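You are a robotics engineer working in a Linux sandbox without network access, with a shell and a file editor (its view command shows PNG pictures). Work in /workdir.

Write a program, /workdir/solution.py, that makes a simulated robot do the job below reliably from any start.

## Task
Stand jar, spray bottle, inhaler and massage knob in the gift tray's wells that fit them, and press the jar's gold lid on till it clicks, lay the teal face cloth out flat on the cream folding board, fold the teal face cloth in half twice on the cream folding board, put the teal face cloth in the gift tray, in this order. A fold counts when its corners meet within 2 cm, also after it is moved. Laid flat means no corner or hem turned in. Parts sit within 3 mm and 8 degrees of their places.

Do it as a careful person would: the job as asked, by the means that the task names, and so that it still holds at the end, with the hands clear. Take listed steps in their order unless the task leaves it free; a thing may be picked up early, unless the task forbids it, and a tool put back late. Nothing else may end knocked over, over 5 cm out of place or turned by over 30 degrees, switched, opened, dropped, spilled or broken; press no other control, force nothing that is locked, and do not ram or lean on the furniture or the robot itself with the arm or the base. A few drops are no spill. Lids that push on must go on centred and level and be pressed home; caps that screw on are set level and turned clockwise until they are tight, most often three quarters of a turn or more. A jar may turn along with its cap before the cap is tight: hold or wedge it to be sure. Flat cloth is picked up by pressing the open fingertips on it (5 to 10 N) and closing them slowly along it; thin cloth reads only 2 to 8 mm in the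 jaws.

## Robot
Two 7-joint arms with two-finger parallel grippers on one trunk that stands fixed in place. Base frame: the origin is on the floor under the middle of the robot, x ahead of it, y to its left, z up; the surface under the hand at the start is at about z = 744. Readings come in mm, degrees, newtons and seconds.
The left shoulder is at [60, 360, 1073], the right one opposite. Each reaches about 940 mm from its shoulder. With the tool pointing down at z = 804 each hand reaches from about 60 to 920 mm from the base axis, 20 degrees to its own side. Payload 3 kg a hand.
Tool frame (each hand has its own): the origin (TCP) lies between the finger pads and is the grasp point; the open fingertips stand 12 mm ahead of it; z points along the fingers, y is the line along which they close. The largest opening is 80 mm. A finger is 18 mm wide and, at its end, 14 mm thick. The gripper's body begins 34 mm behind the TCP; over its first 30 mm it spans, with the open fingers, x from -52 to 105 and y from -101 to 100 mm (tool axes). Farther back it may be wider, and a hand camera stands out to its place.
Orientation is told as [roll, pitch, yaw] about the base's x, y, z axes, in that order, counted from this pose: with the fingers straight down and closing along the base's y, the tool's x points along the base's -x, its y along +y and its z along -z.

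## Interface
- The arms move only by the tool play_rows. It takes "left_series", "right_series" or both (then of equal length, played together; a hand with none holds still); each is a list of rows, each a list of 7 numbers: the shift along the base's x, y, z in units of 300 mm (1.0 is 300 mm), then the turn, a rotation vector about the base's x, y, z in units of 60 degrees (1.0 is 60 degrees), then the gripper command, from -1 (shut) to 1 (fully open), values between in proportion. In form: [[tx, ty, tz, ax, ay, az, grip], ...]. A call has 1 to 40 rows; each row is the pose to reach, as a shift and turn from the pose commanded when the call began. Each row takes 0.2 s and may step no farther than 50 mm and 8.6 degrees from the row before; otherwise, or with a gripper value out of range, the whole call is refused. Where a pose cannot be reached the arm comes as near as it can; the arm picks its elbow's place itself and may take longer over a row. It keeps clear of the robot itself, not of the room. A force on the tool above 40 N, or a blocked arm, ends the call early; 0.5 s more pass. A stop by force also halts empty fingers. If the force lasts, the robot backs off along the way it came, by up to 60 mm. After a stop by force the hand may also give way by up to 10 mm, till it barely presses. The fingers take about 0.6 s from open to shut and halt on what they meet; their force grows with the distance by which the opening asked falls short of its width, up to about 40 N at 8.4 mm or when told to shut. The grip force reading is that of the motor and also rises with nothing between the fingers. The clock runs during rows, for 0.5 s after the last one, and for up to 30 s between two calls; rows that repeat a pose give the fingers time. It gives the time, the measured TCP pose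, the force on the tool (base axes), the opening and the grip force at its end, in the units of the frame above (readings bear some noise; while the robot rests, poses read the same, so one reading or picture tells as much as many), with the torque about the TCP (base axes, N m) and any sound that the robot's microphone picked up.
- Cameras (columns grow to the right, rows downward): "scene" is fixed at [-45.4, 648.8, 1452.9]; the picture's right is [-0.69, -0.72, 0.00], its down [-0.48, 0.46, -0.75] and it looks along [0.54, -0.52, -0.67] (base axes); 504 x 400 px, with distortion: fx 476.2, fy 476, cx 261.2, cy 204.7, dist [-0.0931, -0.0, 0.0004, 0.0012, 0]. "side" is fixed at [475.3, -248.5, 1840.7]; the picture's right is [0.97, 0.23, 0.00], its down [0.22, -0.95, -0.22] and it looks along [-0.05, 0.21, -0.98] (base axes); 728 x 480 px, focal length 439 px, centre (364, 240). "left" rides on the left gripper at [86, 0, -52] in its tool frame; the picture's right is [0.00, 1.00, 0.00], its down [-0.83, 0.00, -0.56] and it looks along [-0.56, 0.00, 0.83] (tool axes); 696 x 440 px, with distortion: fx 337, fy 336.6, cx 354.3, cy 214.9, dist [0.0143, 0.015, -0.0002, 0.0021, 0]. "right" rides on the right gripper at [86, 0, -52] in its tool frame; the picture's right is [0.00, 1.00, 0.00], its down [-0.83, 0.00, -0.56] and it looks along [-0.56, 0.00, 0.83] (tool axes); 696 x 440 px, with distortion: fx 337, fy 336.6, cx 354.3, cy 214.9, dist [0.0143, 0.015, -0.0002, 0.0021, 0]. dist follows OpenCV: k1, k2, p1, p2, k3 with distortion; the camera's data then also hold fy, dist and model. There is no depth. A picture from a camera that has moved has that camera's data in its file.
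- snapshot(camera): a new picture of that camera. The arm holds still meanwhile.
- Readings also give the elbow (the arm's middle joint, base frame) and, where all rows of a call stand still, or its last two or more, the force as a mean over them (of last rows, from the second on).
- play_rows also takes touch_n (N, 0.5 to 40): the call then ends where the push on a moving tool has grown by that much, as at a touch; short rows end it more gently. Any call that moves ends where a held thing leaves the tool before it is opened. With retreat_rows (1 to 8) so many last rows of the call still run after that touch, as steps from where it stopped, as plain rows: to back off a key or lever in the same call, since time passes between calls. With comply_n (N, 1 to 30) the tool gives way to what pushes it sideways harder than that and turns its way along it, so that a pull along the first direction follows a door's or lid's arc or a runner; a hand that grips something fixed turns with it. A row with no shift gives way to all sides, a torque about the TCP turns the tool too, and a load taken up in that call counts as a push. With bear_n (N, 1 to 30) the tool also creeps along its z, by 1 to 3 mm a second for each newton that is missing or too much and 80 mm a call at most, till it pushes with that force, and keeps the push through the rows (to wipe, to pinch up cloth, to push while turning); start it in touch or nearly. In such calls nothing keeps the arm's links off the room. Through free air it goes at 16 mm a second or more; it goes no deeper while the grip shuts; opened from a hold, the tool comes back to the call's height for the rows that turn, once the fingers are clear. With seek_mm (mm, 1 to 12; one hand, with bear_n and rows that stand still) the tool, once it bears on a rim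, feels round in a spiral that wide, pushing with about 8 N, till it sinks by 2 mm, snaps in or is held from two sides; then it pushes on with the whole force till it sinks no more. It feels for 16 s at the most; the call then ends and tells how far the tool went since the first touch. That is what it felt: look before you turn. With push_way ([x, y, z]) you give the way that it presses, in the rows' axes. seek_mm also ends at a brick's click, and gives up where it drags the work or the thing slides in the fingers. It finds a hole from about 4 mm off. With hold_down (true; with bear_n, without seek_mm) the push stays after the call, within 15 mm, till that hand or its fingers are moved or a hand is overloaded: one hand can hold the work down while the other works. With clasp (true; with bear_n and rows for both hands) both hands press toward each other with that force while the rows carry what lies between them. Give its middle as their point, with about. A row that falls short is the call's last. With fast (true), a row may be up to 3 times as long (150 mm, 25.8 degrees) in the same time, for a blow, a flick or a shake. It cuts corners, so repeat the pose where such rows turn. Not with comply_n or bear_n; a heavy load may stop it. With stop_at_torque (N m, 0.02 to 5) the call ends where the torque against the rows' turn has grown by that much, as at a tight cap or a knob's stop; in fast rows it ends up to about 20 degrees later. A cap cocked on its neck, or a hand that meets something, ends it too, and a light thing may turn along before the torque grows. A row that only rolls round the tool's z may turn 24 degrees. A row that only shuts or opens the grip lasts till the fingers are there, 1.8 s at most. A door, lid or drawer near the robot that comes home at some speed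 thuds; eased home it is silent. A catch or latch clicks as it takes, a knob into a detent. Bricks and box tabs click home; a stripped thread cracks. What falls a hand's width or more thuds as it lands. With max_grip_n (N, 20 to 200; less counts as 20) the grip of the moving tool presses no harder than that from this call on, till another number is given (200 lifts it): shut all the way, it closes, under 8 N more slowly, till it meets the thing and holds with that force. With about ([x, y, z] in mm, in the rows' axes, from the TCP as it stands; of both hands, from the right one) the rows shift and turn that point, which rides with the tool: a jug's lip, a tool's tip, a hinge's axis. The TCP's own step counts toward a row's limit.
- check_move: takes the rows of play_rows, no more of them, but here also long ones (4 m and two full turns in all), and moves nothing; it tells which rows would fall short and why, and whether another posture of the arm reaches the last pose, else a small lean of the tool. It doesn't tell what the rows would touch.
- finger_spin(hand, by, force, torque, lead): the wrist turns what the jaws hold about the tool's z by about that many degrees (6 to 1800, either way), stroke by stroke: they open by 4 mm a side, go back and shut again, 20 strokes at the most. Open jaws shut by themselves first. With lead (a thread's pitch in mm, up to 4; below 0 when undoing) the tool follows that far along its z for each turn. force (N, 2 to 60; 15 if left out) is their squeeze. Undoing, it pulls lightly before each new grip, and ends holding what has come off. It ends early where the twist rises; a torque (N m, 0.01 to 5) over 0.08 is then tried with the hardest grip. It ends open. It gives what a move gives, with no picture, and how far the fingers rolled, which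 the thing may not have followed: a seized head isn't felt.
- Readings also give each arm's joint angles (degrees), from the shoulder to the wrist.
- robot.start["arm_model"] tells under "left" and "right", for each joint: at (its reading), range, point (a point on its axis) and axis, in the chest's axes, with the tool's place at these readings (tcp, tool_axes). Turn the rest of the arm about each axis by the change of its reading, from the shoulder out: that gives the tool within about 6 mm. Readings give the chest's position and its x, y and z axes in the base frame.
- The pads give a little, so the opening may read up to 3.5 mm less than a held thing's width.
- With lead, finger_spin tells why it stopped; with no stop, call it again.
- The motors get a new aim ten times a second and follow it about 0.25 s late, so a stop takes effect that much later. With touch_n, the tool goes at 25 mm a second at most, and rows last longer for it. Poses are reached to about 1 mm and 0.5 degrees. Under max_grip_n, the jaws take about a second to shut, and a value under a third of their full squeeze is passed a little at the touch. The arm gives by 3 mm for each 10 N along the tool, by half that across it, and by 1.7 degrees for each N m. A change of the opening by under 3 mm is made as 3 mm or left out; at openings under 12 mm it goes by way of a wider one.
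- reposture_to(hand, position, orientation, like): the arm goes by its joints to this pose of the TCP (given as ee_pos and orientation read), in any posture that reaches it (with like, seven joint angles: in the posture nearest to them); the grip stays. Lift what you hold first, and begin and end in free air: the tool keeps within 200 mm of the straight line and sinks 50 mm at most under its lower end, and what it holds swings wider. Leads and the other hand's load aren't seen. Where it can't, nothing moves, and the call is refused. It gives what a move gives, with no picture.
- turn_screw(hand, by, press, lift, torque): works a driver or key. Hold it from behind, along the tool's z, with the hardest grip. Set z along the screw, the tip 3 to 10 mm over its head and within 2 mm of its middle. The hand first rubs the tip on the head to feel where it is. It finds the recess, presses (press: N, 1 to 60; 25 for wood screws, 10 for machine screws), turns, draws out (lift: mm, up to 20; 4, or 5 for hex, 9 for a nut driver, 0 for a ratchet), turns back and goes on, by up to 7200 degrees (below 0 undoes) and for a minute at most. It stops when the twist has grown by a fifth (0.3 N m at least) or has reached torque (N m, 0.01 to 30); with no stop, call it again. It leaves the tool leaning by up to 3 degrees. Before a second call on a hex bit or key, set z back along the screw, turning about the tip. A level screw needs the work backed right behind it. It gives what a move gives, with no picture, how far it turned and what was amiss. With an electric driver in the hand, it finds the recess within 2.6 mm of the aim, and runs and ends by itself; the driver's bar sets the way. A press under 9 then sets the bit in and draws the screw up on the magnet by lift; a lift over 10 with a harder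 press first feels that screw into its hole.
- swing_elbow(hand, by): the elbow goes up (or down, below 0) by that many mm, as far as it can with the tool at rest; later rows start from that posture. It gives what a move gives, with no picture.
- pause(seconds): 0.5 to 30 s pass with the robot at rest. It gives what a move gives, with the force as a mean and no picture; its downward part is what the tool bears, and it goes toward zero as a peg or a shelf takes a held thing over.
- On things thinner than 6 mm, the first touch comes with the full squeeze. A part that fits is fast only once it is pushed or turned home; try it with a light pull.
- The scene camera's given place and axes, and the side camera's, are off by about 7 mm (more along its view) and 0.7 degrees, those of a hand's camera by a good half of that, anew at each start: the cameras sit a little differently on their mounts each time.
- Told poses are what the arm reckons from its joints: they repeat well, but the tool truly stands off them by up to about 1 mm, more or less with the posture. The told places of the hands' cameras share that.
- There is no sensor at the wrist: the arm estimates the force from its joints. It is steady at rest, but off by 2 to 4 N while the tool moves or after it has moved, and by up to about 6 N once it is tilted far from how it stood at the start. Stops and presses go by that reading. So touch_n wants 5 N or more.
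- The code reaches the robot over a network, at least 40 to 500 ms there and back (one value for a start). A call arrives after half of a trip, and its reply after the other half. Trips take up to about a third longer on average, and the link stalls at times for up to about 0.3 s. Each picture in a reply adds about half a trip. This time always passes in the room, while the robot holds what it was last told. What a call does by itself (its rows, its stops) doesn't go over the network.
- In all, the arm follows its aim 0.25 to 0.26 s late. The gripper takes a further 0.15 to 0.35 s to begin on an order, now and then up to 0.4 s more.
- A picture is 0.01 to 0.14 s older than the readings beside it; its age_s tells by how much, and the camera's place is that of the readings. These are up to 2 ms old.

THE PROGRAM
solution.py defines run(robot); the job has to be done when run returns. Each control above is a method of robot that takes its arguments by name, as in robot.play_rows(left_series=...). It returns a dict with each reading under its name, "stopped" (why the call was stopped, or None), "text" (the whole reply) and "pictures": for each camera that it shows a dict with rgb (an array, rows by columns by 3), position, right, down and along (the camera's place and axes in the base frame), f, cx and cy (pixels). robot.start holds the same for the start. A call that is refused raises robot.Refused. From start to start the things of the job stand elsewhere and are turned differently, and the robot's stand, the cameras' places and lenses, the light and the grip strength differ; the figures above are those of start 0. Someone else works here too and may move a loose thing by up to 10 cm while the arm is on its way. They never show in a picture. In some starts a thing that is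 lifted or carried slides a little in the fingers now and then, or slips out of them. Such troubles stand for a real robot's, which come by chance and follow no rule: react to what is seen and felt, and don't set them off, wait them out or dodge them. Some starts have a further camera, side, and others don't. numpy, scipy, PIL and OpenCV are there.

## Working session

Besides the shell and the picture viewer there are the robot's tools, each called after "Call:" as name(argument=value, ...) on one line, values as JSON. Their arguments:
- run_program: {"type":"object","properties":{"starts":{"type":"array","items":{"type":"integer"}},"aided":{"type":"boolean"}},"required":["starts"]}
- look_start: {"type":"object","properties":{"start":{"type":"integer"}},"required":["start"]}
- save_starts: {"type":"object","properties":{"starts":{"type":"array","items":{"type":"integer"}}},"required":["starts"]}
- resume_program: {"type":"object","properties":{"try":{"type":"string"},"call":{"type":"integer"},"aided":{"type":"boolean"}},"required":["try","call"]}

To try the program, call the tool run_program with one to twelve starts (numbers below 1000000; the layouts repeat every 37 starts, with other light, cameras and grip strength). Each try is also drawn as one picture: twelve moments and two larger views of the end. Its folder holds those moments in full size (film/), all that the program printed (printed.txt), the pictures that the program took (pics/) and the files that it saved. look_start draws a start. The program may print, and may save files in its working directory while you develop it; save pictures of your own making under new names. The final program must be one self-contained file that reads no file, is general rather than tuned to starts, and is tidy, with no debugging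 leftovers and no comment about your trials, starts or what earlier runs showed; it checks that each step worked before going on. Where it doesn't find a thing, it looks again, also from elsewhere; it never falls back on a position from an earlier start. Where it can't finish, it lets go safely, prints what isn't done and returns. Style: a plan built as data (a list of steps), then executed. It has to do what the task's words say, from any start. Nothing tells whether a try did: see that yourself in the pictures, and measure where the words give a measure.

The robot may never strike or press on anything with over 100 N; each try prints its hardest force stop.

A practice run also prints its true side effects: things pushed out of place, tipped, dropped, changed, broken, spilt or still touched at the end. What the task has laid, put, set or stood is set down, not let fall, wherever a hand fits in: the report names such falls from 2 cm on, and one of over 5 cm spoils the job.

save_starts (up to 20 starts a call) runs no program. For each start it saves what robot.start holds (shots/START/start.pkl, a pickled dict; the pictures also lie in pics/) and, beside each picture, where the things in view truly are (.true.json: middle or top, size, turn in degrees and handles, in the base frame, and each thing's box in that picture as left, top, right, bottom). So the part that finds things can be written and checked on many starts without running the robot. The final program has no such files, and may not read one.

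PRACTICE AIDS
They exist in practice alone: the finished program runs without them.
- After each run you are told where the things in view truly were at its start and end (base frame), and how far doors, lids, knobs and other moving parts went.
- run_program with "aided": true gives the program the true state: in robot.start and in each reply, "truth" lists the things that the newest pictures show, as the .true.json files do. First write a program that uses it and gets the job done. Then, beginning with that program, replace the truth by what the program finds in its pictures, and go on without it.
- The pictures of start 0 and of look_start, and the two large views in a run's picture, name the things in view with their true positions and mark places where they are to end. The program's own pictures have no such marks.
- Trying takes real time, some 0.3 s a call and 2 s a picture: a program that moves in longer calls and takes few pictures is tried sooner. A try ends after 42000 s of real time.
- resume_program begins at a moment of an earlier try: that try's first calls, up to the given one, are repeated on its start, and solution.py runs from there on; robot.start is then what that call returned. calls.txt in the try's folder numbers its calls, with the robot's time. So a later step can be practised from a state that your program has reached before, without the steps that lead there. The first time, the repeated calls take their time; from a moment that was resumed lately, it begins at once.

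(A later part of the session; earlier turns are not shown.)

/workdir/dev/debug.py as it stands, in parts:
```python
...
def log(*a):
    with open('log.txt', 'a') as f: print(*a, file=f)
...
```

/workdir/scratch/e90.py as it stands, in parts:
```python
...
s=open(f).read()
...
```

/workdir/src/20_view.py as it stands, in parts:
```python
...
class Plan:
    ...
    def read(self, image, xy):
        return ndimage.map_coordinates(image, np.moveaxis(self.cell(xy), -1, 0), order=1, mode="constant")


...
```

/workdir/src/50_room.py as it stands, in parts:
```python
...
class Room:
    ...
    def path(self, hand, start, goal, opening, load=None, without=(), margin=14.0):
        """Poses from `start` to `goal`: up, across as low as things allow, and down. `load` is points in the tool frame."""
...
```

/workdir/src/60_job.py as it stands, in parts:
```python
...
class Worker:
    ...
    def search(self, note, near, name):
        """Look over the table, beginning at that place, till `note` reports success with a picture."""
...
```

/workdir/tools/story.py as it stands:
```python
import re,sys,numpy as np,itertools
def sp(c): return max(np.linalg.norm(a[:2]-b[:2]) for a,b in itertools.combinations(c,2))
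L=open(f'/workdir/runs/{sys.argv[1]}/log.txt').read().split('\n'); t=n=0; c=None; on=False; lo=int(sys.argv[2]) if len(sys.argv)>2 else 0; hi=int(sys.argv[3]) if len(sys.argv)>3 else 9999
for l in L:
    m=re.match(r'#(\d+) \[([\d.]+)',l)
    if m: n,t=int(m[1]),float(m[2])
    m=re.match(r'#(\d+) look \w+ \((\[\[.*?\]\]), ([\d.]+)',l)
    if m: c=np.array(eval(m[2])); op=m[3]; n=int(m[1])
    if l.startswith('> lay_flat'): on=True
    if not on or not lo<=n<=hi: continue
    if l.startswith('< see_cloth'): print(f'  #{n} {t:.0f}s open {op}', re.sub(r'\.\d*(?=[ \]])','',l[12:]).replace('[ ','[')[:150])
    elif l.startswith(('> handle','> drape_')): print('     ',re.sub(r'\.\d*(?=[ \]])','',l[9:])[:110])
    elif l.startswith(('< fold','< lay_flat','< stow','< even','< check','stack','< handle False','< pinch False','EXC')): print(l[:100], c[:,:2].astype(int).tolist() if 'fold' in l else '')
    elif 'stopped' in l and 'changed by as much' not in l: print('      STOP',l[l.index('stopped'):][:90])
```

View /workdir/runs/048_start140/film.png

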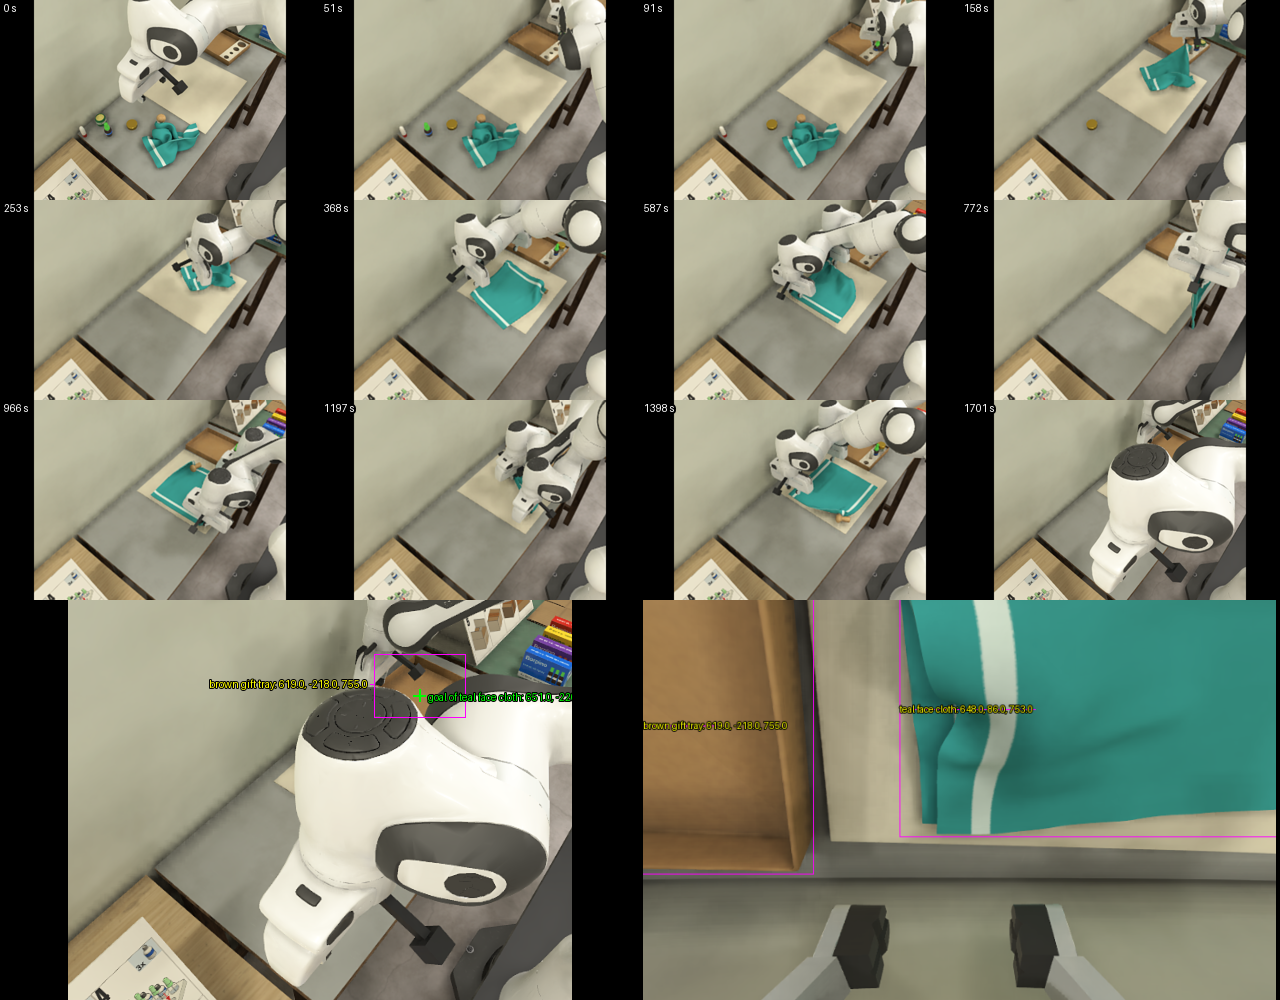

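```bash
cd /workdir && for r in "199 218" "366 385" "492 526"; do set -- $r; awk -v a=$1 -v b=$2 '/^#[0-9]+/{n=substr($1,2)+0} n>=a&&n<=b' runs/048_start137/log.txt | sed 's/ J\[[^]]*\]//g; s/ g[0-9.]* F\[[^]]*\]//g' | grep -v "^[<>]" | cut -c1-170; echo; done
```

```text
#199 look left ([[524.0, 406.0, 748.0], [517.0, 107.0, 747.0], [812.0, 106.0, 755.0], [809.0, 396.0, 762.0]], 0.98, 762.0)
#200 [398.6 +27s] 17  L [533.6, 390.5, 850.1] [4.9, -0.1, -91.5] w31.8 
#201 look left ([[524.0, 406.0, 748.0], [517.0, 107.0, 747.0], [812.0, 106.0, 755.0], [809.0, 396.0, 762.0]], 0.98, 762.0)
pinch error [0.5 0.5]
#202 [403.4 +11s] 19  R [527.6, 120.7, 850.0] [-5.0, 0.2, 89.7] w32.5 
#203 look right ([[524.0, 406.0, 748.0], [517.0, 107.0, 747.0], [812.0, 106.0, 755.0], [809.0, 396.0, 762.0]], 0.98, 762.0)
pinch error [0.5 0.5]
#204 [404.7 +3s] 3  L [535.0, 389.4, 782.4] [4.9, 0.0, -91.0] w31.8 R [528.4, 120.2, 782.1] [-5.0, 0.1, 89.7] w32.5 
#205 [406.6 +10s] 2 {'touch_n': 5} L [535.4, 389.5, 758.8] [4.9, 0.0, -91.0] w31.8 stopped in row 2 (left hand): the force on the tool changed by as much as was asked; th
#206 [408.5 +13s] 2 {'touch_n': 5} R [529.0, 121.4, 759.5] [-4.9, 0.1, 89.8] w28.7 stopped in row 2 (right hand): the force on the tool changed by as much as was asked; t
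#207 [416.1 +66s] 7 {'bear_n': 6} L [536.4, 389.2, 758.3] [5.3, 0.0, -90.9] w4.2 R [529.1, 121.4, 759.2] [-5.3, 0.1, 89.9] w4.2 
#208 [420.1 +46s] 17  L [784.5, 393.2, 769.5] [-0.2, -0.2, -91.2] w4.2 R [781.4, 128.3, 782.6] [-34.0, -8.2, 112.3] w3.8 
#209 [421.5 +13s] 1  L [784.5, 393.2, 769.7] [-0.2, -0.2, -91.2] w32.2 R [781.3, 128.2, 783.1] [-34.0, -8.1, 112.4] w31.8 
#210 [423.1 +9s] 5  L [784.3, 393.2, 859.5] [-0.2, -0.2, -91.3] w32.2 R [781.2, 128.1, 874.0] [-34.1, -8.1, 112.4] w31.8 
#211 [424.1 +2s] 1  R [782.1, 127.9, 881.4] [-34.0, -8.1, 112.4] w31.8 
#212 [428.7 +10s] 20  R [329.5, -479.6, 1100.8] [0.3, -0.3, 0.0] w80.1 
#213 [429.9 +3s] 3  L [784.1, 393.0, 921.3] [-0.5, 0.0, -91.3] w32.2 
#214 [433.5 +7s] 15  L [696.5, 252.3, 1126.0] [0.0, 12.0, 0.1] w79.8 
#215 look left ([[808.0, 408.0, 760.0], [818.0, 116.0, 764.0], [800.0, 98.0, 749.0], [811.0, 396.0, 755.0]], 0.52, 764.0)
box [665.9  95.5] [823.7  99.2] [816.4 410.6] [658.6 406.9] 157.85024862334984 311.49889418941865 46458.0
#216 [440.4 +15s] 17  L [763.4, 140.1, 890.6] [-0.1, 22.0, 89.7] w79.8 
#217 look left ([[808.0, 408.0, 760.0], [818.0, 116.0, 764.0], [800.0, 98.0, 749.0], [811.0, 396.0, 755.0]], 0.52, 764.0)
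tips 96.44531198898994 [815.2 114.5] [818.1 113.6] [800.4  97.6]
#218 [444.3 +7s] 15  L [694.3, 257.9, 1125.1] [0.3, 12.0, 0.2] w79.8 

#366 look left ([[504.0, 391.0, 747.0], [795.0, 399.0, 760.0], [810.0, 107.0, 756.0], [516.0, 92.0, 747.0]], 1.0, 760.0)
#367 [855.3 +17s] 16  L [515.5, 379.4, 848.9] [4.9, -0.1, -89.0] w32.2 
#368 look left ([[504.0, 391.0, 747.0], [795.0, 399.0, 760.0], [810.0, 107.0, 756.0], [516.0, 92.0, 747.0]], 1.0, 760.0)
pinch error [-1.   0.5]
#369 [859.9 +7s] 18  R [527.8, 107.0, 849.7] [-4.6, -0.2, 92.7] w31.8 
#370 look right ([[504.0, 391.0, 747.0], [795.0, 399.0, 760.0], [810.0, 107.0, 756.0], [516.0, 92.0, 747.0]], 1.0, 760.0)
pinch error [-1.9 -1. ]
#371 [861.3 +2s] 3  L [515.2, 378.6, 782.4] [4.9, -0.1, -88.7] w32.2 R [526.3, 106.2, 781.8] [-5.2, 0.0, 92.7] w31.8 
#372 [863.2 +7s] 2 {'touch_n': 5} L [515.4, 378.9, 759.1] [4.7, -0.1, -88.6] w22.0 stopped in row 2 (left hand): the force on the tool changed by as much as was asked; th
#373 [865.1 +14s] 2 {'touch_n': 5} R [526.3, 106.5, 759.3] [-5.2, -0.1, 92.7] w31.8 stopped in row 2 (right hand): the force on the tool changed by as much as was asked; 
#374 [868.5 +21s] 7 {'bear_n': 6} L [516.9, 379.1, 758.4] [4.9, 0.0, -88.6] w4.2 R [526.6, 106.9, 759.2] [-5.4, -0.1, 92.7] w3.8 
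#375 [872.5 +42s] 17  L [768.7, 393.6, 768.8] [0.0, -0.2, -88.6] w3.8 R [779.5, 127.0, 783.4] [-34.0, -6.7, 114.6] w3.8 
#376 [873.7 +16s] 1  L [768.9, 393.6, 769.1] [0.0, -0.2, -88.6] w31.8 R [778.8, 127.8, 783.6] [-34.0, -6.6, 114.6] w31.8 
#377 [875.3 +13s] 5  L [769.4, 394.2, 859.5] [0.0, -0.2, -88.6] w31.8 R [779.1, 128.1, 874.0] [-34.0, -6.6, 114.6] w31.8 
#378 [876.4 +3s] 1  R [778.8, 128.0, 882.1] [-34.0, -6.6, 114.6] w31.8 
#379 [881.0 +14s] 20  R [329.9, -479.8, 1100.0] [0.3, 0.1, 0.2] w80.1 
#380 [882.3 +4s] 3  L [769.2, 393.8, 933.8] [0.1, -0.2, -88.6] w31.8 
#381 [885.7 +9s] 14  L [688.4, 253.4, 1125.1] [0.0, 12.1, -0.1] w80.1 
#382 look left ([[788.0, 406.0, 767.0], [790.0, 402.0, 756.0], [800.0, 103.0, 752.0], [817.0, 122.0, 763.0]], 0.51, 767.0)
box [665.   93.3] [822.9 105.2] [799.7 413.6] [641.8 401.7] 158.36923448614957 309.25163984868584 45648.0
#383 [892.5 +18s] 17  L [762.4, 146.8, 890.0] [-0.2, 21.7, 90.0] w80.1 
#384 look left ([[788.0, 406.0, 767.0], [790.0, 402.0, 756.0], [800.0, 103.0, 752.0], [817.0, 122.0, 763.0]], 0.51, 767.0)
tips 89.28447367154814 [817.8 124.8] [817.6 118.1] [801.9 103.1]
#385 [896.6 +12s] 15  L [683.3, 261.1, 1125.7] [-0.2, 12.5, -0.1] w80.1 

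#492 look left ([[504.0, 393.0, 748.0], [512.0, 94.0, 748.0], [807.0, 104.0, 749.0], [798.0, 399.0, 755.0]], 1.0, 755.0)
#493 [1191.2 +19s] 16  L [514.1, 378.0, 849.1] [5.1, 0.1, -88.9] w31.8 
#494 look left ([[504.0, 393.0, 748.0], [512.0, 94.0, 748.0], [807.0, 104.0, 749.0], [798.0, 399.0, 755.0]], 1.0, 755.0)
pinch error [0.5 0.5]
#495 [1195.7 +9s] 18  R [522.0, 109.6, 850.0] [-5.0, 0.0, 91.8] w31.8 
#496 look right ([[504.0, 393.0, 748.0], [512.0, 94.0, 748.0], [807.0, 104.0, 749.0], [798.0, 399.0, 755.0]], 1.0, 755.0)
pinch error [0.5 0.5]
#497 [1197.0 +2s] 3  L [515.7, 378.4, 781.9] [5.1, 0.1, -88.9] w31.8 R [523.3, 109.7, 782.4] [-4.9, 0.0, 92.2] w31.8 
#498 [1198.9 +8s] 2 {'touch_n': 5} L [514.0, 378.0, 758.5] [5.0, 0.1, -88.4] w31.8 stopped in row 2 (left hand): the force on the tool changed by as much as was asked; th
#499 [1200.8 +13s] 2 {'touch_n': 5} R [523.0, 109.5, 759.3] [-4.9, 0.0, 92.2] w31.8 stopped in row 2 (right hand): the force on the tool changed by as much as was asked; 
#500 [1204.6 +30s] 7 {'bear_n': 6} L [515.4, 378.2, 758.3] [5.3, 0.1, -88.4] w4.2 R [523.8, 110.3, 758.9] [-5.4, 0.0, 92.0] w4.2 
#501 [1208.6 +44s] 17  L [768.6, 392.6, 769.4] [-0.3, -0.1, -88.5] w4.2 R [773.0, 125.8, 782.0] [-26.1, -5.7, 113.1] w3.8 
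#502 [1209.8 +10s] 1  L [768.6, 392.7, 769.5] [-0.3, -0.1, -88.5] w32.2 R [773.1, 125.7, 782.1] [-26.1, -5.7, 113.1] w31.8 
#503 [1211.4 +10s] 5  L [769.0, 392.9, 859.6] [-0.3, -0.1, -88.5] w32.2 R [772.6, 125.8, 872.7] [-26.1, -5.7, 113.1] w31.8 
#504 [1212.3 +2s] 1  R [772.3, 125.9, 881.9] [-26.1, -5.7, 113.1] w31.8 
#505 [1217.0 +9s] 20  R [330.3, -480.0, 1099.4] [0.2, 0.1, 0.2] w80.1 
#506 [1218.5 +4s] 3  L [768.5, 393.0, 933.1] [-0.3, -0.1, -88.4] w32.2 
#507 [1221.9 +6s] 14  L [685.1, 251.1, 1125.8] [0.3, 11.9, 0.0] w80.1 
#508 look left ([[793.0, 408.0, 758.0], [809.0, 116.0, 764.0], [797.0, 102.0, 747.0], [793.0, 401.0, 752.0]], 0.52, 764.0)
box [658.7  95.2] [814.2 104.5] [795.7 411.5] [640.2 402.1] 155.74216740858478 307.5163077681871 46109.25
#509 [1227.3 +13s] 9  L [800.3, 104.8, 916.5] [-0.1, 2.4, -0.1] w80.1 
#510 look left ([[793.0, 408.0, 758.0], [809.0, 116.0, 764.0], [797.0, 102.0, 747.0], [793.0, 401.0, 752.0]], 0.52, 764.0)
tips 80.23276018315414 [805.8 115.1] [810.2 113.6] [795.4 103.1]
#511 [1231.7 +12s] 16  L [765.7, 453.8, 890.3] [-0.3, 21.9, 89.7] w80.1 
#512 look left ([[793.0, 408.0, 758.0], [809.0, 116.0, 764.0], [797.0, 102.0, 747.0], [793.0, 401.0, 752.0]], 0.52, 764.0)
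tips 96.23677047737362 [786.4 408.6] [794.9 409. ] [791.1 412.2]
#513 [1236.3 +11s] 17  L [733.1, 115.1, 853.7] [8.6, -22.1, 0.4] w39.9 
#514 look left ([[793.0, 408.0, 758.0], [809.0, 116.0, 764.0], [797.0, 102.0, 747.0], [793.0, 401.0, 752.0]], 0.52, 764.0)
pinch error [0.5 3.5]
#515 [1237.6 +3s] 3  L [734.3, 119.8, 786.4] [8.6, -21.6, 0.5] w39.9 
#516 [1239.6 +15s] 2 {'touch_n': 5} L [733.1, 118.4, 762.4] [8.6, -21.6, 0.0] w39.9 stopped in row 2 (left hand): the force on the tool changed by as much as was asked; t
#517 [1242.0 +36s] 7 {'bear_n': 6} L [735.0, 118.8, 763.1] [8.6, -21.9, 0.0] w7.0 
#518 [1245.8 +61s] 16  L [721.5, 362.0, 776.2] [0.0, -0.1, 3.6] w5.9 
#519 [1247.0 +14s] 1  L [721.7, 362.0, 775.1] [0.1, -0.1, 3.6] w39.9 
#520 [1248.6 +14s] 5  L [721.2, 361.9, 865.6] [0.0, -0.1, 3.6] w39.9 
#521 [1250.7 +5s] 7  L [720.7, 361.6, 1101.0] [0.0, -0.1, 3.6] w39.9 
#522 [1251.9 +3s] 3  L [680.7, 327.1, 1125.9] [0.1, 12.1, -0.3] w79.8 
#523 look left ([[796.0, 390.0, 753.0], [789.0, 390.0, 759.0], [775.0, 383.0, 771.0], [796.0, 382.0, 748.0]], 0.27, 778.0)
box [645.1 233.2] [800.9 236.7] [797.4 392.8] [641.6 389.2] 155.82233666084704 156.10222328372086 23622.75
#524 [1257.8 +13s] 15  L [766.8, 434.9, 890.2] [-0.2, 22.3, 90.1] w79.8 
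#525 look left ([[796.0, 390.0, 753.0], [789.0, 390.0, 759.0], [775.0, 383.0, 771.0], [796.0, 382.0, 748.0]], 0.27, 778.0)
tips 81.35203604091373 [772.7 384. ] [798.1 390.1] [794.5 393.5]
stack 26.1 3
#526 [1261.7 +11s] 15  L [674.3, 310.2, 1125.0] [0.1, 12.0, 0.0] w79.8 
```

```bash
cd /workdir && for d in runs/048_* runs/044_start13[123]; do python3 - $d <<'E'
import re,sys,os,time
d=sys.argv[1]; s=open(d+'/log.txt').read(); m=re.findall(r'\[([\d.]+) \+(\d+)s\]',s)
print(d[5:],m[-1][0],'real',sum(int(b) for a,b in m),'looks',s.count(' look '),time.strftime('%H:%M',time.gmtime(os.path.getmtime(d+'/log.txt'))))
E
done; python3 tools/story.py 048_start139 | cut -c1-170
```

```text
048_start134 538.1 real 2186 looks 65 06:51
048_start135 473.7 real 2070 looks 61 06:48
048_start136 657.3 real 3560 looks 69 07:14
048_start137 1687.0 real 8782 looks 140 08:46
048_start138 1010.3 real 5525 looks 94 07:48
048_start139 1695.7 real 9043 looks 147 08:50
048_start140 1696.3 real 10193 looks 117 09:09
048_start141 575.2 real 2677 looks 74 06:59
048_start142 852.7 real 4052 looks 92 07:24
048_start143 574.3 real 2754 looks 64 07:01
048_start144 603.1 real 2789 looks 69 07:02
048_start145 606.9 real 2726 looks 75 07:00
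044_start131 755.1 real 2031 looks 117 03:37
044_start132 658.5 real 2984 looks 69 03:49
044_start133 640.0 real 2562 looks 81 03:43
  #167 271s open 0.34 Cloth(area 0 whole True [447 258]42/132 [566 427]138/-132)
      H(78,l[560 427]-177 n9)
  #180 312s open 0.54 Cloth(area 0 whole True [550 253]0/-90 [459 -74]24/114 [666 277]-171/-81 [678 234]-160/110)
      H(175,r[550  -31]115 l[661  271]-125 n7)
  #198 359s open 0.71 Cloth(area 0 whole True [456  99]34/-56 [621 -147]38/128 [694 261]-154/-64 [719 -82]-152/118)
      H(122,l[464  88]34 r[ 612 -136]38 n7)
  #216 408s open 0.99 Cloth(area 1 whole True [455 198]0/-90 [454 -99]-1/89 [751 192]-179/-89 [752 -99]-179/91)
< lay_flat True 
      H(170,l[455 184]-1 r[454 -85]0 n6)
  #232 449s open 0.52 Cloth(area 0 whole True [601  204]1/-89 [596 -97]0/90 [749 205]-179/-89)
< fold_once True [[747, 204], [742, -89], [741, -101], [749, 196]]
      H(154,r[ 704 -100]90 n6)
  #251 504s open 0.27 Cloth(area 0 whole True [605 183]0/-90)
stack 13.5 4 
< fold_again True [[750, 191], [760, 187], [756, 179], [752, 183]]
      H(86,r[689  33 ]91 n9)
  #272 551s open 0.27 Cloth(area 0 whole True )
< stow True 
stack 15.3 4 
  #284 579s open 0.26 Cloth(area 0 whole True [473 -207]-2/-92)
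stack 17.6 4 
< even_out False 
  #290 599s open 0.26 Cloth(area 0 whole True [472 -208]0/-90)
      H(313,r[ 488 -347]50 n9)
  #311 660s open 0.28 Cloth(area 0 whole True [575 169]0/90)
      H(113,r[579 173]45 n9)
  #329 711s open 0.39 Cloth(area 0 whole True [534 253]9/-81 [677 281]-167/-77 [551   6]87/-3)
      H(256,l[536 239]9 r[552  20]-3 n7)
  #347 751s open 0.52 Cloth(area 0 whole True [579 190]3/-87 [581 -92]-5/85 [744 190]180/-90)
      H(159,l[580 176]3 r[583 -78]-5 n7)
  #365 796s open 0.45 Cloth(area 0 whole True [502  69 ]47/-43 [651 -110]6/96 [752 187]174/-96)
      H(188,l[738 189]-96 r[511  79]-43 n7)
  #383 842s open 1.0 Cloth(area 1 whole True [450  -102]94/4 [746 -98]89/179 [450 197]-92/-2 [746 192]-90/180)
< lay_flat True 
      H(179,l[450 183]-1 r[450  -88]1 n6)
  #399 888s open 0.51 Cloth(area 0 whole True [742  200]-92/178 [740  -101]84/174)
< fold_once True [[738, 199], [742, 196], [731, -102], [736, -90]]
      H(168,r[ 698 -104]90 n6)
  #418 939s open 0.27 Cloth(area 0 whole True [756  29]86/176 [756 185]-88/-178)
stack 19.2 4 
< fold_again False [[739, 182], [744, 178], [749, 168], [749, 185]]
  #422 946s open 0.27 Cloth(area 0 whole True [754  28]82/172 [757 184]-91/179)
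      H(89,l[752 180]-136 n9)
  #435 985s open 0.42 Cloth(area 0 whole True [674  69]114/-156 [672 271]-87/-177 [634  21]93/-177)
      H(202,l[673 257]-177 r[634   35]-177 n7)
  #453 1032s open 0.44 Cloth(area 0 whole True [740 -99]92/-178 [749 189]-89/-179)
      H(233,l[750  175]-179 r[740 -85]-178 n7)
  #471 1078s open 0.45 Cloth(area 0 whole True [743 -100]91/-179 [743 189]-90/180)
      H(175,l[743 175]180 r[743 -86]-179 n7)
  #489 1124s open 0.45 Cloth(area 0 whole True [741 -98 ]90/180 [750 189]-93/177)
      H(72,l[746  185]-138 n9)
  #502 1164s open 0.39 Cloth(area 0 whole True [684 251]-109/161 [637  33]100/-170)
      H(246,l[680 238]161 r[634  46]-170 n7)
  #520 1210s open 1.0 Cloth(area 1 whole True [460 -111]95/5 [754 -101]91/-179 [745  189]-85/-175 [453 187]-91/-1)
< lay_flat True 
      H(170,l[453 173]0 r[460 -97]2 n6)
  #536 1256s open 0.53 Cloth(area 0 whole True [746 -106]78/168 [740 200]-90/180)
< fold_once True [[745, -90], [745, -103], [743, 193], [737, 197]]
      H(149,r[ 708 -105]92 n6)
  #555 1307s open 0.27 Cloth(area 0 whole True [775   39]91/-179 [759 188]-89/-179)
stack 24.0 4 
< fold_again False [[752, 187], [750, 181], [743, 189], [736, 193]]
  #559 1317s open 0.27 Cloth(area 0 whole True [774   40]92/-178 [759 188 ]-93/177)
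      H(104,l[755 184]-138 n9)
  #574 1357s open 0.28 Cloth(area 0 whole True [655 272]-69/-159 [698 114]96/-174)
      H(86,l[653 267]-114 n9)
  #587 1395s open 0.36 Cloth(area 0 whole True [665  80]114/-156 [685 258]-107/163)
      H(387,l[571  276]-65 r[659  93]-156 n7)
  #605 1438s open 0.77 Cloth(area 0 whole True [463  -8]65/-25 [604 254]-123/-33 [743 -101 ]79/169)
      H(145,l[597  242]-33 r[469   4]-25 n7)
  #623 1487s open 1.0 Cloth(area 1 whole True [454  -98]93/3 [750 -97]90/180 [456  200]-94/-4 [752  195]-88/-178)
< lay_flat True 
      H(168,l[455 186]-1 r[454 -84]0 n6)
  #639 1529s open 0.5 Cloth(area 0 whole True [748  206]-88/-178 [742  -102]75/165)
< fold_once True [[743, 200], [742, 203], [743, -87], [739, -97]]
      H(154,r[ 704 -100]90 n6)
  #658 1582s open 0.27 Cloth(area 0 whole True [766  194]-88/-178 [772   42]90/180)
stack 25.2 4 
< fold_again False [[746, 192], [747, 196], [758, 192], [757, 182]]
  #662 1589s open 0.27 Cloth(area 0 whole True [769   42]90/180 [763  195]-87/-177)
      H(94,l[759 190]-132 n9)
  #677 1630s open 0.29 Cloth(area 0 whole True [665  282]-80/-170)
      H(81,l[661 277]-125 n9)
  #692 1670s open 0.3 Cloth(area 0 whole True [662 268]-83/-173 [704 201]-105/165 [677  90]90/180)
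      H(78,l[673  94]135 n9)
```

```bash
cd /workdir && for r in "236 253" "403 420" "540 557" "643 660"; do set -- $r; awk -v a=$1 -v b=$2 '/^#[0-9]+/{n=substr($1,2)+0} n>=a&&n<=b' runs/048_start139/log.txt | sed 's/ J\[[^]]*\]//g; s/ g[0-9.]* F\[[^]]*\]//g; s/stopped in.*//' | grep  "look\|bear_n\|^box\|^tips\|pinch err\|\] 1[0-9]  R.* w[0-9]\.[0-9] " | uniq -f2| cut -c1-150; echo; done; grep -n "^tips" runs/048_start139/log.txt | sed -n 3,5p; grep -B1 -A1 "^EVEN" runs/048_start139/log.txt | cut -c1-150;  grep "^#\(275\|287\) " runs/048_start139/log.txt
```

```text
#238 look left ([[747.0, 204.0, 759.0], [742.0, -89.0, 765.0], [741.0, -101.0, 747.0], [749.0, 196.0, 751.0]], 0.52, 765.0)
tips 97.52722928959759 [741.3 205. ] [750.2 204.2] [746.7 207.6]
#241 look right ([[747.0, 204.0, 759.0], [742.0, -89.0, 765.0], [741.0, -101.0, 747.0], [749.0, 196.0, 751.0]], 0.52, 765.0)
pinch error [0.5 0.5]
#244 [488.1 +68s] 7 {'bear_n': 6} R [703.7, -83.6, 763.1] [8.5, 21.4, 3.3] w8.6 
#245 [491.9 +45s] 16  R [707.3, 160.9, 779.0] [14.2, -16.9, -2.0] w8.2 
#251 look left ([[750.0, 191.0, 753.0], [760.0, 187.0, 756.0], [756.0, 179.0, 769.0], [752.0, 183.0, 747.0]], 0.27, 774.0)
box [608.   31.1] [771.1  34.9] [767.5 190.2] [604.4 186.4] 163.08094704443903 155.3594239331884 24824.25
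#253 look left ([[750.0, 191.0, 753.0], [760.0, 187.0, 756.0], [756.0, 179.0, 769.0], [752.0, 183.0, 747.0]], 0.27, 774.0)
tips 82.60612499617957 [755.9 178. ] [752.4 190.6] [760.1 190.2]

#405 look left ([[738.0, 199.0, 757.0], [742.0, 196.0, 753.0], [731.0, -102.0, 754.0], [736.0, -90.0, 765.0]], 0.51, 769.0)
tips 98.68646092245137 [738.8 194.3] [741.2 199. ] [740.7 200.2]
#408 look right ([[738.0, 199.0, 757.0], [742.0, 196.0, 753.0], [731.0, -102.0, 754.0], [736.0, -90.0, 765.0]], 0.51, 769.0)
pinch error [-1.   5.2]
#411 [923.3 +40s] 7 {'bear_n': 6} R [697.4, -83.1, 763.1] [8.8, 21.8, 3.2] w6.7 
#412 [927.1 +38s] 16  R [701.6, 156.7, 780.3] [9.7, -12.9, -1.3] w6.0 
#418 look left ([[739.0, 182.0, 753.0], [744.0, 178.0, 750.0], [749.0, 168.0, 772.0], [749.0, 185.0, 757.0]], 0.27, 790.0)
box [596.5  30.1] [759.7  30.1] [759.7 184.6] [596.5 184.6] 163.18688964843767 154.4964599609375 24561.0
#420 look left ([[739.0, 182.0, 753.0], [744.0, 178.0, 750.0], [749.0, 168.0, 772.0], [749.0, 185.0, 757.0]], 0.27, 790.0)
tips 8.926447975807122 [752.4 185.1] [753.6 184.1] [755.4 171. ]

#542 look left ([[745.0, -90.0, 767.0], [745.0, -103.0, 747.0], [743.0, 193.0, 747.0], [737.0, 197.0, 756.0]], 0.53, 767.0)
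tips 95.4653366024761 [738.3 192.9] [740.5 197.9] [742.9 198.2]
#545 look right ([[745.0, -90.0, 767.0], [745.0, -103.0, 747.0], [743.0, 193.0, 747.0], [737.0, 197.0, 756.0]], 0.53, 767.0)
pinch error [-1.   2.1]
#548 [1291.1 +28s] 7 {'bear_n': 6} R [706.7, -86.1, 762.4] [8.9, 21.8, 4.9] w6.7 
#549 [1294.9 +39s] 16  R [703.2, 157.1, 777.5] [9.1, -12.7, 1.1] w6.2 
#555 look left ([[752.0, 187.0, 754.0], [750.0, 181.0, 770.0], [743.0, 189.0, 747.0], [736.0, 193.0, 752.0]], 0.27, 781.0)
box [615.5  20.1] [777.8  40.6] [758.1 195.5] [595.8 175. ] 163.5976903515051 156.14943926077652 24882.75
#557 look left ([[752.0, 187.0, 754.0], [750.0, 181.0, 770.0], [743.0, 189.0, 747.0], [736.0, 193.0, 752.0]], 0.27, 781.0)
tips 83.61402625118096 [751.7 172.4] [740.  193.4] [753.2 190.2]

#645 look left ([[743.0, 200.0, 755.0], [742.0, 203.0, 766.0], [743.0, -87.0, 763.0], [739.0, -97.0, 754.0]], 0.5, 766.0)
tips 97.95910210260121 [747.4 198.7] [745.9 203.8] [743.9 206.5]
#648 look right ([[743.0, 200.0, 755.0], [742.0, 203.0, 766.0], [743.0, -87.0, 763.0], [739.0, -97.0, 754.0]], 0.5, 766.0)
pinch error [-1.   5.2]
#651 [1564.8 +19s] 7 {'bear_n': 6} R [703.5, -78.4, 763.0] [8.9, 21.5, 3.4] w8.9 
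#652 [1568.6 +30s] 16  R [706.8, 162.7, 780.3] [13.7, -17.0, -2.0] w8.2 
#658 look left ([[746.0, 192.0, 750.0], [747.0, 196.0, 756.0], [758.0, 192.0, 760.0], [757.0, 182.0, 768.0]], 0.27, 781.0)
box [611.7  32. ] [776.6  42.9] [766.5 197.1] [601.5 186.3] 165.31881029781445 154.5748583775425 24851.25
#660 look left ([[746.0, 192.0, 750.0], [747.0, 196.0, 756.0], [758.0, 192.0, 760.0], [757.0, 182.0, 768.0]], 0.27, 781.0)
tips 83.24447896278136 [761.2 173.6] [749.9 196.2] [759.7 194.8]

467:tips 82.60612499617957 [755.9 178. ] [752.4 190.6] [760.1 190.2]
516:tips 72.15966500216405 [ 630.2 -238.9] [ 627.6 -223.9] [ 630.9 -224.2]
539:tips 75.84912426498556 [ 626.1 -202.4] [ 630.1 -193.5] [ 629.5 -198.5]
stack 17.6 4
EVEN 4 [43.3 28.4 28.7 33.4] 31.0 M 15 u 8.6 v 17.1
< even_out False
#275 look right ([[624.0, -224.0, 753.0], [631.0, -228.0, 757.0], [633.0, -239.0, 768.0], [622.0, -226.0, 747.0]], 0.27, 774.0)
#287 look right ([[620.0, -194.0, 753.0], [626.0, -194.0, 758.0], [629.0, -202.0, 769.0], [619.0, -194.0, 747.0]], 0.26, 771.0)
```

```bash
cd /workdir && cat > scratch/t102.py <<'E'
import re,sys,glob,itertools,numpy as np
np.set_printoptions(precision=0,suppress=True,linewidth=200)
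def sp(c): return max(np.linalg.norm(a[:2]-b[:2]) for a,b in itertools.combinations(c,2))
def poses(l): return {m[0]:(np.array(eval(m[1])),np.array(eval(m[2])),float(m[3])) for m in re.findall(r' ([LR]) (\[[^]]*\]) (\[[^]]*\]) w([\d.-]+)',l)}
F1,F2=[],[]
for f in sorted(glob.glob('/workdir/runs/04[1348]_*/log.txt')):
    L=open(f).read().split('\n'); name=f.split('/')[3].replace('_start','.'); c=None
    for i,l in enumerate(L):
        m=re.match(r'#(\d+) look \w+ \((\[\[.*?\]\])',l)
        if m: c=np.array(eval(m[2]))
        if l.startswith(('> fold_once','> fold_again')): before=c; a=i
        if l.startswith(('< fold_once','< fold_again')):
            k=[j for j in range(a,i) if "'bear_n': 6" in L[j]]
            if not k: continue
            P=poses(L[k[-1]]); e=next(L[j] for j in range(k[-1]+1,i) if L[j].startswith('#'))
            if 'stopped' in e: continue
            E=poses(e); cost=float(re.search(r'H\((\w+)',next(L[j] for j in range(a,i) if L[j].startswith('> handle')))[1])
            (F1 if 'once' in l else F2).append((name,before,c,P,E,'True' in l,cost))
if __name__=='__main__':
  rows=[]
  for name,b,c,P,E,ok,cost in F2:
    (h,),=[list(P)]; side=np.sign(E[h][0][1]-P[h][0][1])
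    moved=np.linalg.norm(c[:,:2]-b[:,:2],axis=1)>150
    if moved.sum()!=2 or sp(c)>60: continue
    d=c[moved].mean(0)-c[~moved].mean(0); drag=(c-b)[~moved].mean(0)
    rows.append((abs(P[h][1][1]-E[h][1][1]),f'{name} {h} s{side:+.0f} c{cost:.0f} pin{P[h][1]} end{E[h][1]} z{E[h][0][2]:.0f} w{P[h][2]} d{d[:2]*(1,side)} drag{drag[:2]*(1,side)} sp{sp(c):.0f} {"" if ok else "X"}'))
  for r in sorted(rows): print(r[1])
E
python3 scratch/t102.py
```

```text
043.83 L s+1 c86 pin[ 8.  0. -3.] end[-0.  0. -3.] z777 w8.2 d[2. 2.] drag[  6. -12.] sp8 
044.123 L s+1 c66 pin[ 8.  0. -5.] end[ 0.  0. -5.] z777 w8.6 d[-4. -0.] drag[  6. -15.] sp14 
044.132 L s+1 c82 pin[ 8.  0. -1.] end[-0.  0. -2.] z779 w8.1 d[-3.  0.] drag[  5. -11.] sp9 
048.144 L s+1 c82 pin[ 8. -0. -2.] end[-0. -0. -2.] z778 w7.1 d[-2. -0.] drag[  3. -10.] sp9 
041.21 L s+1 c84 pin[ 8. -0.  1.] end[-0. -0.  0.] z778 w10.1 d[-4.  2.] drag[  6. -10.] sp8 
043.74 L s+1 c84 pin[ 8.  0. -0.] end[-0. -0. -0.] z778 w7.0 d[-4.  2.] drag[  3. -10.] sp11 
044.126 L s+1 c82 pin[ 8. -0.  1.] end[0. 0. 2.] z778 w8.9 d[-2. -0.] drag[ 4. -8.] sp9 
041.52 L s+1 c72 pin[ 8. -0. -0.] end[-0.  0.  0.] z777 w8.7 d[-2. -2.] drag[  8. -14.] sp10 
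043.93 L s+1 c88 pin[8. 0. 2.] end[ 0. -0.  2.] z777 w8.6 d[-3.  2.] drag[  8. -10.] sp18 
041.63 L s-1 c68 pin[-8.  0.  4.] end[ 0. -0.  4.] z778 w8.6 d[-3.  2.] drag[  5. -10.] sp8 
043.76 L s+1 c87 pin[ 8. -0.  2.] end[-0.  0.  2.] z777 w8.6 d[ 0. -0.] drag[ 5. -8.] sp10 
044.119 L s+1 c86 pin[ 8. -0.  1.] end[0. 0. 1.] z778 w8.8 d[-2.  3.] drag[  6. -10.] sp8 
048.134 L s+1 c82 pin[ 8.  0. -2.] end[ 0. -0. -2.] z778 w7.7 d[-1. -2.] drag[ 3. -8.] sp9 
041.44 L s+1 c82 pin[8. 0. 2.] end[0. 0. 2.] z777 w6.9 d[-2. -2.] drag[  9. -12.] sp11 
041.53 L s+1 c78 pin[ 8. -0.  0.] end[0. 0. 0.] z778 w8.2 d[-6.  4.] drag[  8. -13.] sp11 
043.78 L s+1 c112 pin[ 8. -0.  0.] end[-0.  0.  0.] z776 w8.1 d[-1. -2.] drag[  2. -10.] sp8 
044.118 L s+1 c82 pin[ 8. -0.  0.] end[-0.  0.  0.] z777 w8.9 d[-1. -7.] drag[ 3. -6.] sp12 
043.91 L s+1 c80 pin[ 8. -0. -2.] end[ 0.  0. -1.] z778 w7.8 d[-6.  4.] drag[  8. -19.] sp13 
044.118 L s+1 c82 pin[ 8. -0. -0.] end[-0.  0. -0.] z777 w8.9 d[-7.  2.] drag[  5. -16.] sp13 
048.136 L s+1 c86 pin[ 8. -0. -1.] end[-0.  0. -1.] z778 w8.3 d[-7.  2.] drag[  5. -12.] sp13 
048.138 L s+1 c121 pin[ 8. -0.  0.] end[-0.  0.  0.] z776 w6.8 d[-0. -1.] drag[  4. -14.] sp9 
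043.88 L s+1 c145 pin[ 8. -0. -4.] end[ 0.  0. -4.] z776 w8.5 d[ 4. -8.] drag[  1. -12.] sp16 
043.87 L s+1 c86 pin[ 8. -0.  3.] end[0. 0. 3.] z777 w8.7 d[-7. -2.] drag[  6. -10.] sp14 X
041.53 L s+1 c77 pin[ 8. -0.  2.] end[0. 0. 2.] z777 w7.2 d[-7.  1.] drag[ 5. -8.] sp13 
043.92 L s+1 c106 pin[ 8. -0. -0.] end[ 0.  0. -1.] z777 w8.5 d[-5. -2.] drag[  6. -11.] sp11 X
041.40 L s-1 c92 pin[-8. -0. -1.] end[-4. -7. -1.] z777 w7.1 d[-2.  3.] drag[  8. -20.] sp11 
041.40 L s-1 c94 pin[-8. -0. -2.] end[-4. -7. -2.] z777 w10.5 d[-2. -2.] drag[ 10. -19.] sp7 
048.143 L s+1 c107 pin[  8. -12.  -4.] end[ 0.  0. -2.] z778 w8.1 d[-7.  4.] drag[  4. -14.] sp12 
048.138 L s+1 c103 pin[  8. -12.  -3.] end[-0.  0. -1.] z778 w8.0 d[-12.   6.] drag[  7. -14.] sp21 
048.145 L s+1 c103 pin[  8. -12.  -1.] end[-0.  0.  1.] z776 w7.9 d[-8.  3.] drag[  7. -23.] sp12 
041.59 L s+1 c118 pin[  8. -12.  -4.] end[-0.  0. -1.] z777 w8.6 d[-10.   5.] drag[  7. -16.] sp14 
048.141 L s+1 c105 pin[  8. -12.  -4.] end[-0.  0. -2.] z777 w6.8 d[-6.  2.] drag[  6. -23.] sp10 
041.64 L s+1 c99 pin[  8. -12.  -5.] end[-0.  0. -3.] z778 w7.7 d[-4. -2.] drag[  4. -10.] sp11 
043.80 R s+1 c118 pin[ 8. -0. -2.] end[ 15. -16.  -4.] z778 w7.7 d[4. 2.] drag[  9. -20.] sp8 
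048.142 R s+1 c103 pin[ 8. -1. -0.] end[ 14. -16.  -3.] z777 w7.6 d[-0.  0.] drag[  6. -22.] sp9 
041.38 R s+1 c255 pin[  8. -12.   1.] end[ 21. -28.  -3.] z777 w8.5 d[10. -6.] drag[ -1. -16.] sp18 X
044.121 R s+1 c103 pin[ 8.  0. -1.] end[ 14. -17.  -4.] z780 w7.9 d[4. 2.] drag[  4. -19.] sp15 
041.64 L s+1 c107 pin[  9. -22.  -5.] end[ 0. -0. -2.] z777 w8.2 d[-14.   2.] drag[  9. -37.] sp18 
043.88 L s+1 c145 pin[  8. -22.  -9.] end[ 1.  0. -5.] z777 w8.8 d[ -6. -16.] drag[  4. -16.] sp22 X
043.98 L s+1 c147 pin[  9. -22.  -7.] end[ 0. -0. -3.] z778 w8.9 d[-8. -2.] drag[  8. -18.] sp15 
048.135 L s+1 c187 pin[  8. -22.  -1.] end[0. 0. 3.] z778 w9.6 d[-8. -4.] drag[  3. -11.] sp11 
048.137 L s+1 c190 pin[  9. -22.   0.] end[ 0. -0.  4.] z776 w7.0 d[-14.   0.] drag[  3. -18.] sp22 X
044.133 L s+1 c135 pin[  8. -22.  -2.] end[-0.  0.  1.] z777 w8.0 d[-12.   2.] drag[  8. -12.] sp18 
043.79 L s+1 c247 pin[  9. -22.  -6.] end[-0.  0. -2.] z778 w8.9 d[-10.  -7.] drag[  1. -10.] sp19 
041.48 L s-1 c143 pin[-8. -0.  0.] end[-14. -23.   4.] z778 w8.7 d[9. 6.] drag[  8. -24.] sp14 
043.79 L s-1 c159 pin[-8. -0. -0.] end[-14. -23.   3.] z778 w8.9 d[-0.  8.] drag[  8. -23.] sp16 
044.122 L s-1 c134 pin[-8. -0.  0.] end[-14. -23.   3.] z777 w7.5 d[2. 3.] drag[  6. -22.] sp12 
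044.114 L s+1 c188 pin[  9. -22.  -7.] end[-0.  0. -4.] z777 w9.9 d[-6. -4.] drag[  0. -11.] sp14 
044.112 R s+1 c252 pin[ 8. -0. -0.] end[ 23. -27.  -6.] z777 w7.2 d[12.  2.] drag[  0. -16.] sp14 
041.48 L s-1 c140 pin[-8. -0.  3.] end[-20. -29.   8.] z778 w8.1 d[4. 2.] drag[ 12. -19.] sp11 
041.28 R s+1 c164 pin[ 9. 22.  4.] end[ 10. -12.  -1.] z779 w6.5 d[10. -4.] drag[  2. -11.] sp19 
041.28 R s+1 c163 pin[ 9. 22.  4.] end[ 10. -13.  -1.] z778 w10.3 d[10. -3.] drag[  3. -16.] sp18 
048.139 R s+1 c149 pin[ 9. 22.  5.] end[  9. -13.   1.] z778 w6.7 d[12. -7.] drag[-0. -4.] sp18 X
048.139 R s+1 c168 pin[ 9. 22.  3.] end[ 10. -13.  -1.] z780 w6.7 d[ 8. -4.] drag[  2. -18.] sp17 X
041.28 R s+1 c154 pin[ 9. 21.  3.] end[ 14. -17.  -3.] z779 w10.6 d[  9. -10.] drag[  7. -11.] sp21 X
048.139 R s+1 c154 pin[ 8. 21.  3.] end[ 14. -17.  -2.] z779 w8.6 d[ 7. -4.] drag[  3. -13.] sp13 
048.139 R s+1 c154 pin[ 9. 22.  3.] end[ 14. -17.  -2.] z780 w8.9 d[11. -7.] drag[ 4. -8.] sp17 X
```

```bash
cd /workdir && cat > scratch/t103.py <<'E'
exec(open('/workdir/scratch/t102.py').read().split("if __name__")[0])
np.set_printoptions(precision=1)
# first fold: landing of each hand's corner relative to the far corner
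rows=[]
for name,b,c,P,E,ok,cost in F1:
    near=np.argsort(b[:,0])[:2]; far=np.argsort(b[:,0])[2:]
    n={'L':near[b[near,1].argmax()],'R':near[b[near,1].argmin()]}; f={'L':far[b[far,1].argmax()],'R':far[b[far,1].argmin()]}
    ah=b[far,:2].mean(0)-b[near,:2].mean(0); ah/=np.linalg.norm(ah); M=np.array([ah,[-ah[1],ah[0]]])
    side=np.sign(sum((E[h][0]-P[h][0])[:2]@M[1] for h in 'LR'))
    for h in 'LR':
        d=M@(c[n[h]]-c[f[h]])[:2]; 
        if np.abs(d).max()>45: continue
        rows.append((h,side,*d,*(E[h][1]-P[h][1]),E[h][0][2],*E[h][1][:2],name,ok))
for h in 'LR':
  for s in (1,-1):
    R=[r for r in rows if r[0]==h and r[1]==s]
    plain=np.array([r[2:4] for r in R if max(abs(r[8]),abs(r[9]))<3]); 
    if len(plain): print(h,s,'upright',len(plain),plain.mean(0),plain.std(0))
    for r in sorted([r for r in R if max(abs(r[8]),abs(r[9]))>=3],key=lambda r:abs(r[8])+abs(r[9])): print('   ',r[10],np.array(r[2:4]),'end',np.array(r[8:10]).round(),'dyaw',round(r[6]),'z',round(r[7]),'' if r[11] else 'X')
E
python3 scratch/t103.py
```

```text
L 1 upright 57 [-4.2  5.6] [3.4 2.2]
    041.49 [-0.4  7. ] end [8. 0.] dyaw 0 z 769 X
    044.112 [-4.3 11.9] end [ 7. -1.] dyaw 0 z 769 
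    043.79 [-5.2  6.9] end [ 8. -2.] dyaw 0 z 771 
    043.93 [-14.9  11.2] end [16. -2.] dyaw 0 z 771 
L -1 upright 4 [  2.7 -11. ] [1.1 2.1]
    041.48 [  1.1 -11. ] end [ 7. -2.] dyaw 1 z 768 
    041.48 [ 3.8 -9.1] end [ 7. -2.] dyaw 0 z 768 
    044.122 [  3.1 -10. ] end [ 7. -2.] dyaw 0 z 769 
    043.79 [ 10.9 -10.1] end [ 8. -2.] dyaw 0 z 771 
R 1 upright 30 [ 0.7 11.1] [2.8 1.8]
    044.133 [ 3.8 11.8] end [-7. -3.] dyaw 0 z 769 
    041.38 [-0.7 11. ] end [-7. -3.] dyaw 1 z 769 
    048.135 [-1.6 10.1] end [-7. -4.] dyaw 0 z 770 
    041.59 [3.7 9.1] end [-7. -3.] dyaw 0 z 770 
    044.114 [-0.2 13. ] end [-7. -4.] dyaw 0 z 769 
    048.138 [ 0.1 13. ] end [-6. -5.] dyaw 0 z 771 
    048.144 [-1.9 12. ] end [-6. -4.] dyaw 0 z 769 
    043.88 [-0.1 13. ] end [-6. -5.] dyaw 0 z 769 
    043.98 [ 1.8 14. ] end [-6. -4.] dyaw 0 z 769 
    043.87 [ 6.6 12.7] end [-7. -4.] dyaw 0 z 771 
    043.88 [-3.3  8.9] end [-6. -6.] dyaw 0 z 768 
    041.64 [5.9 8.1] end [-6. -6.] dyaw 0 z 770 
    048.138 [ 6.9 14. ] end [-6. -5.] dyaw 0 z 769 
    041.53 [ 1.2 10. ] end [-6. -5.] dyaw 0 z 771 
    041.64 [-4.2  8.9] end [-6. -6.] dyaw 0 z 769 
    041.38 [-4.2 11.3] end [-15.  -4.] dyaw 1 z 769 
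    043.79 [ 5.8 10.1] end [-15.  -6.] dyaw 0 z 770 
    044.112 [ 2.6 14.1] end [-14.  -6.] dyaw 0 z 769 
    041.49 [ 1.4 15.1] end [-13.  -8.] dyaw 1 z 768 X
    044.123 [-4.3  8.8] end [-13.  -8.] dyaw 1 z 769 
    041.49 [10.4 11.6] end [-13.  -8.] dyaw 1 z 771 X
    041.49 [ 9.7 13.2] end [-14.  -8.] dyaw 1 z 771 X
    043.91 [ 6.2 10.9] end [-13.  -9.] dyaw 1 z 769 
    048.140 [1.1 6.9] end [-21.  -6.] dyaw 2 z 769 
    041.52 [9.  9.1] end [-20.  -9.] dyaw 1 z 769 X
    041.63 [12.7 13.3] end [-18. -12.] dyaw 2 z 782 X
    048.137 [12.4 13.7] end [-26.  -6.] dyaw 21 z 782 
    043.93 [ 5.2 18.9] end [-18. -20.] dyaw -16 z 770 
    048.137 [17.7 18.3] end [-34.  -7.] dyaw 22 z 783 X
    041.63 [21.2 18.7] end [-34.  -7.] dyaw 22 z 782 X
    048.137 [17.7 18.3] end [-34.  -8.] dyaw 22 z 783 X
R -1 upright 2 [-4.8 -7.1] [2.  0.9]
    043.79 [-3.1 -9. ] end [-7. -2.] dyaw 1 z 769 
    041.48 [-5. -4.] end [-7. -2.] dyaw 0 z 769 
    044.122 [-3.9 -9. ] end [-7. -3.] dyaw 0 z 770 
    041.40 [-5.9 -6.1] end [-7. -4.] dyaw 0 z 769 
    041.48 [-3.1 -1.9] end [-15.  -5.] dyaw 2 z 770 
    041.63 [2. 1.] end [-34.  -9.] dyaw 22 z 783 
```

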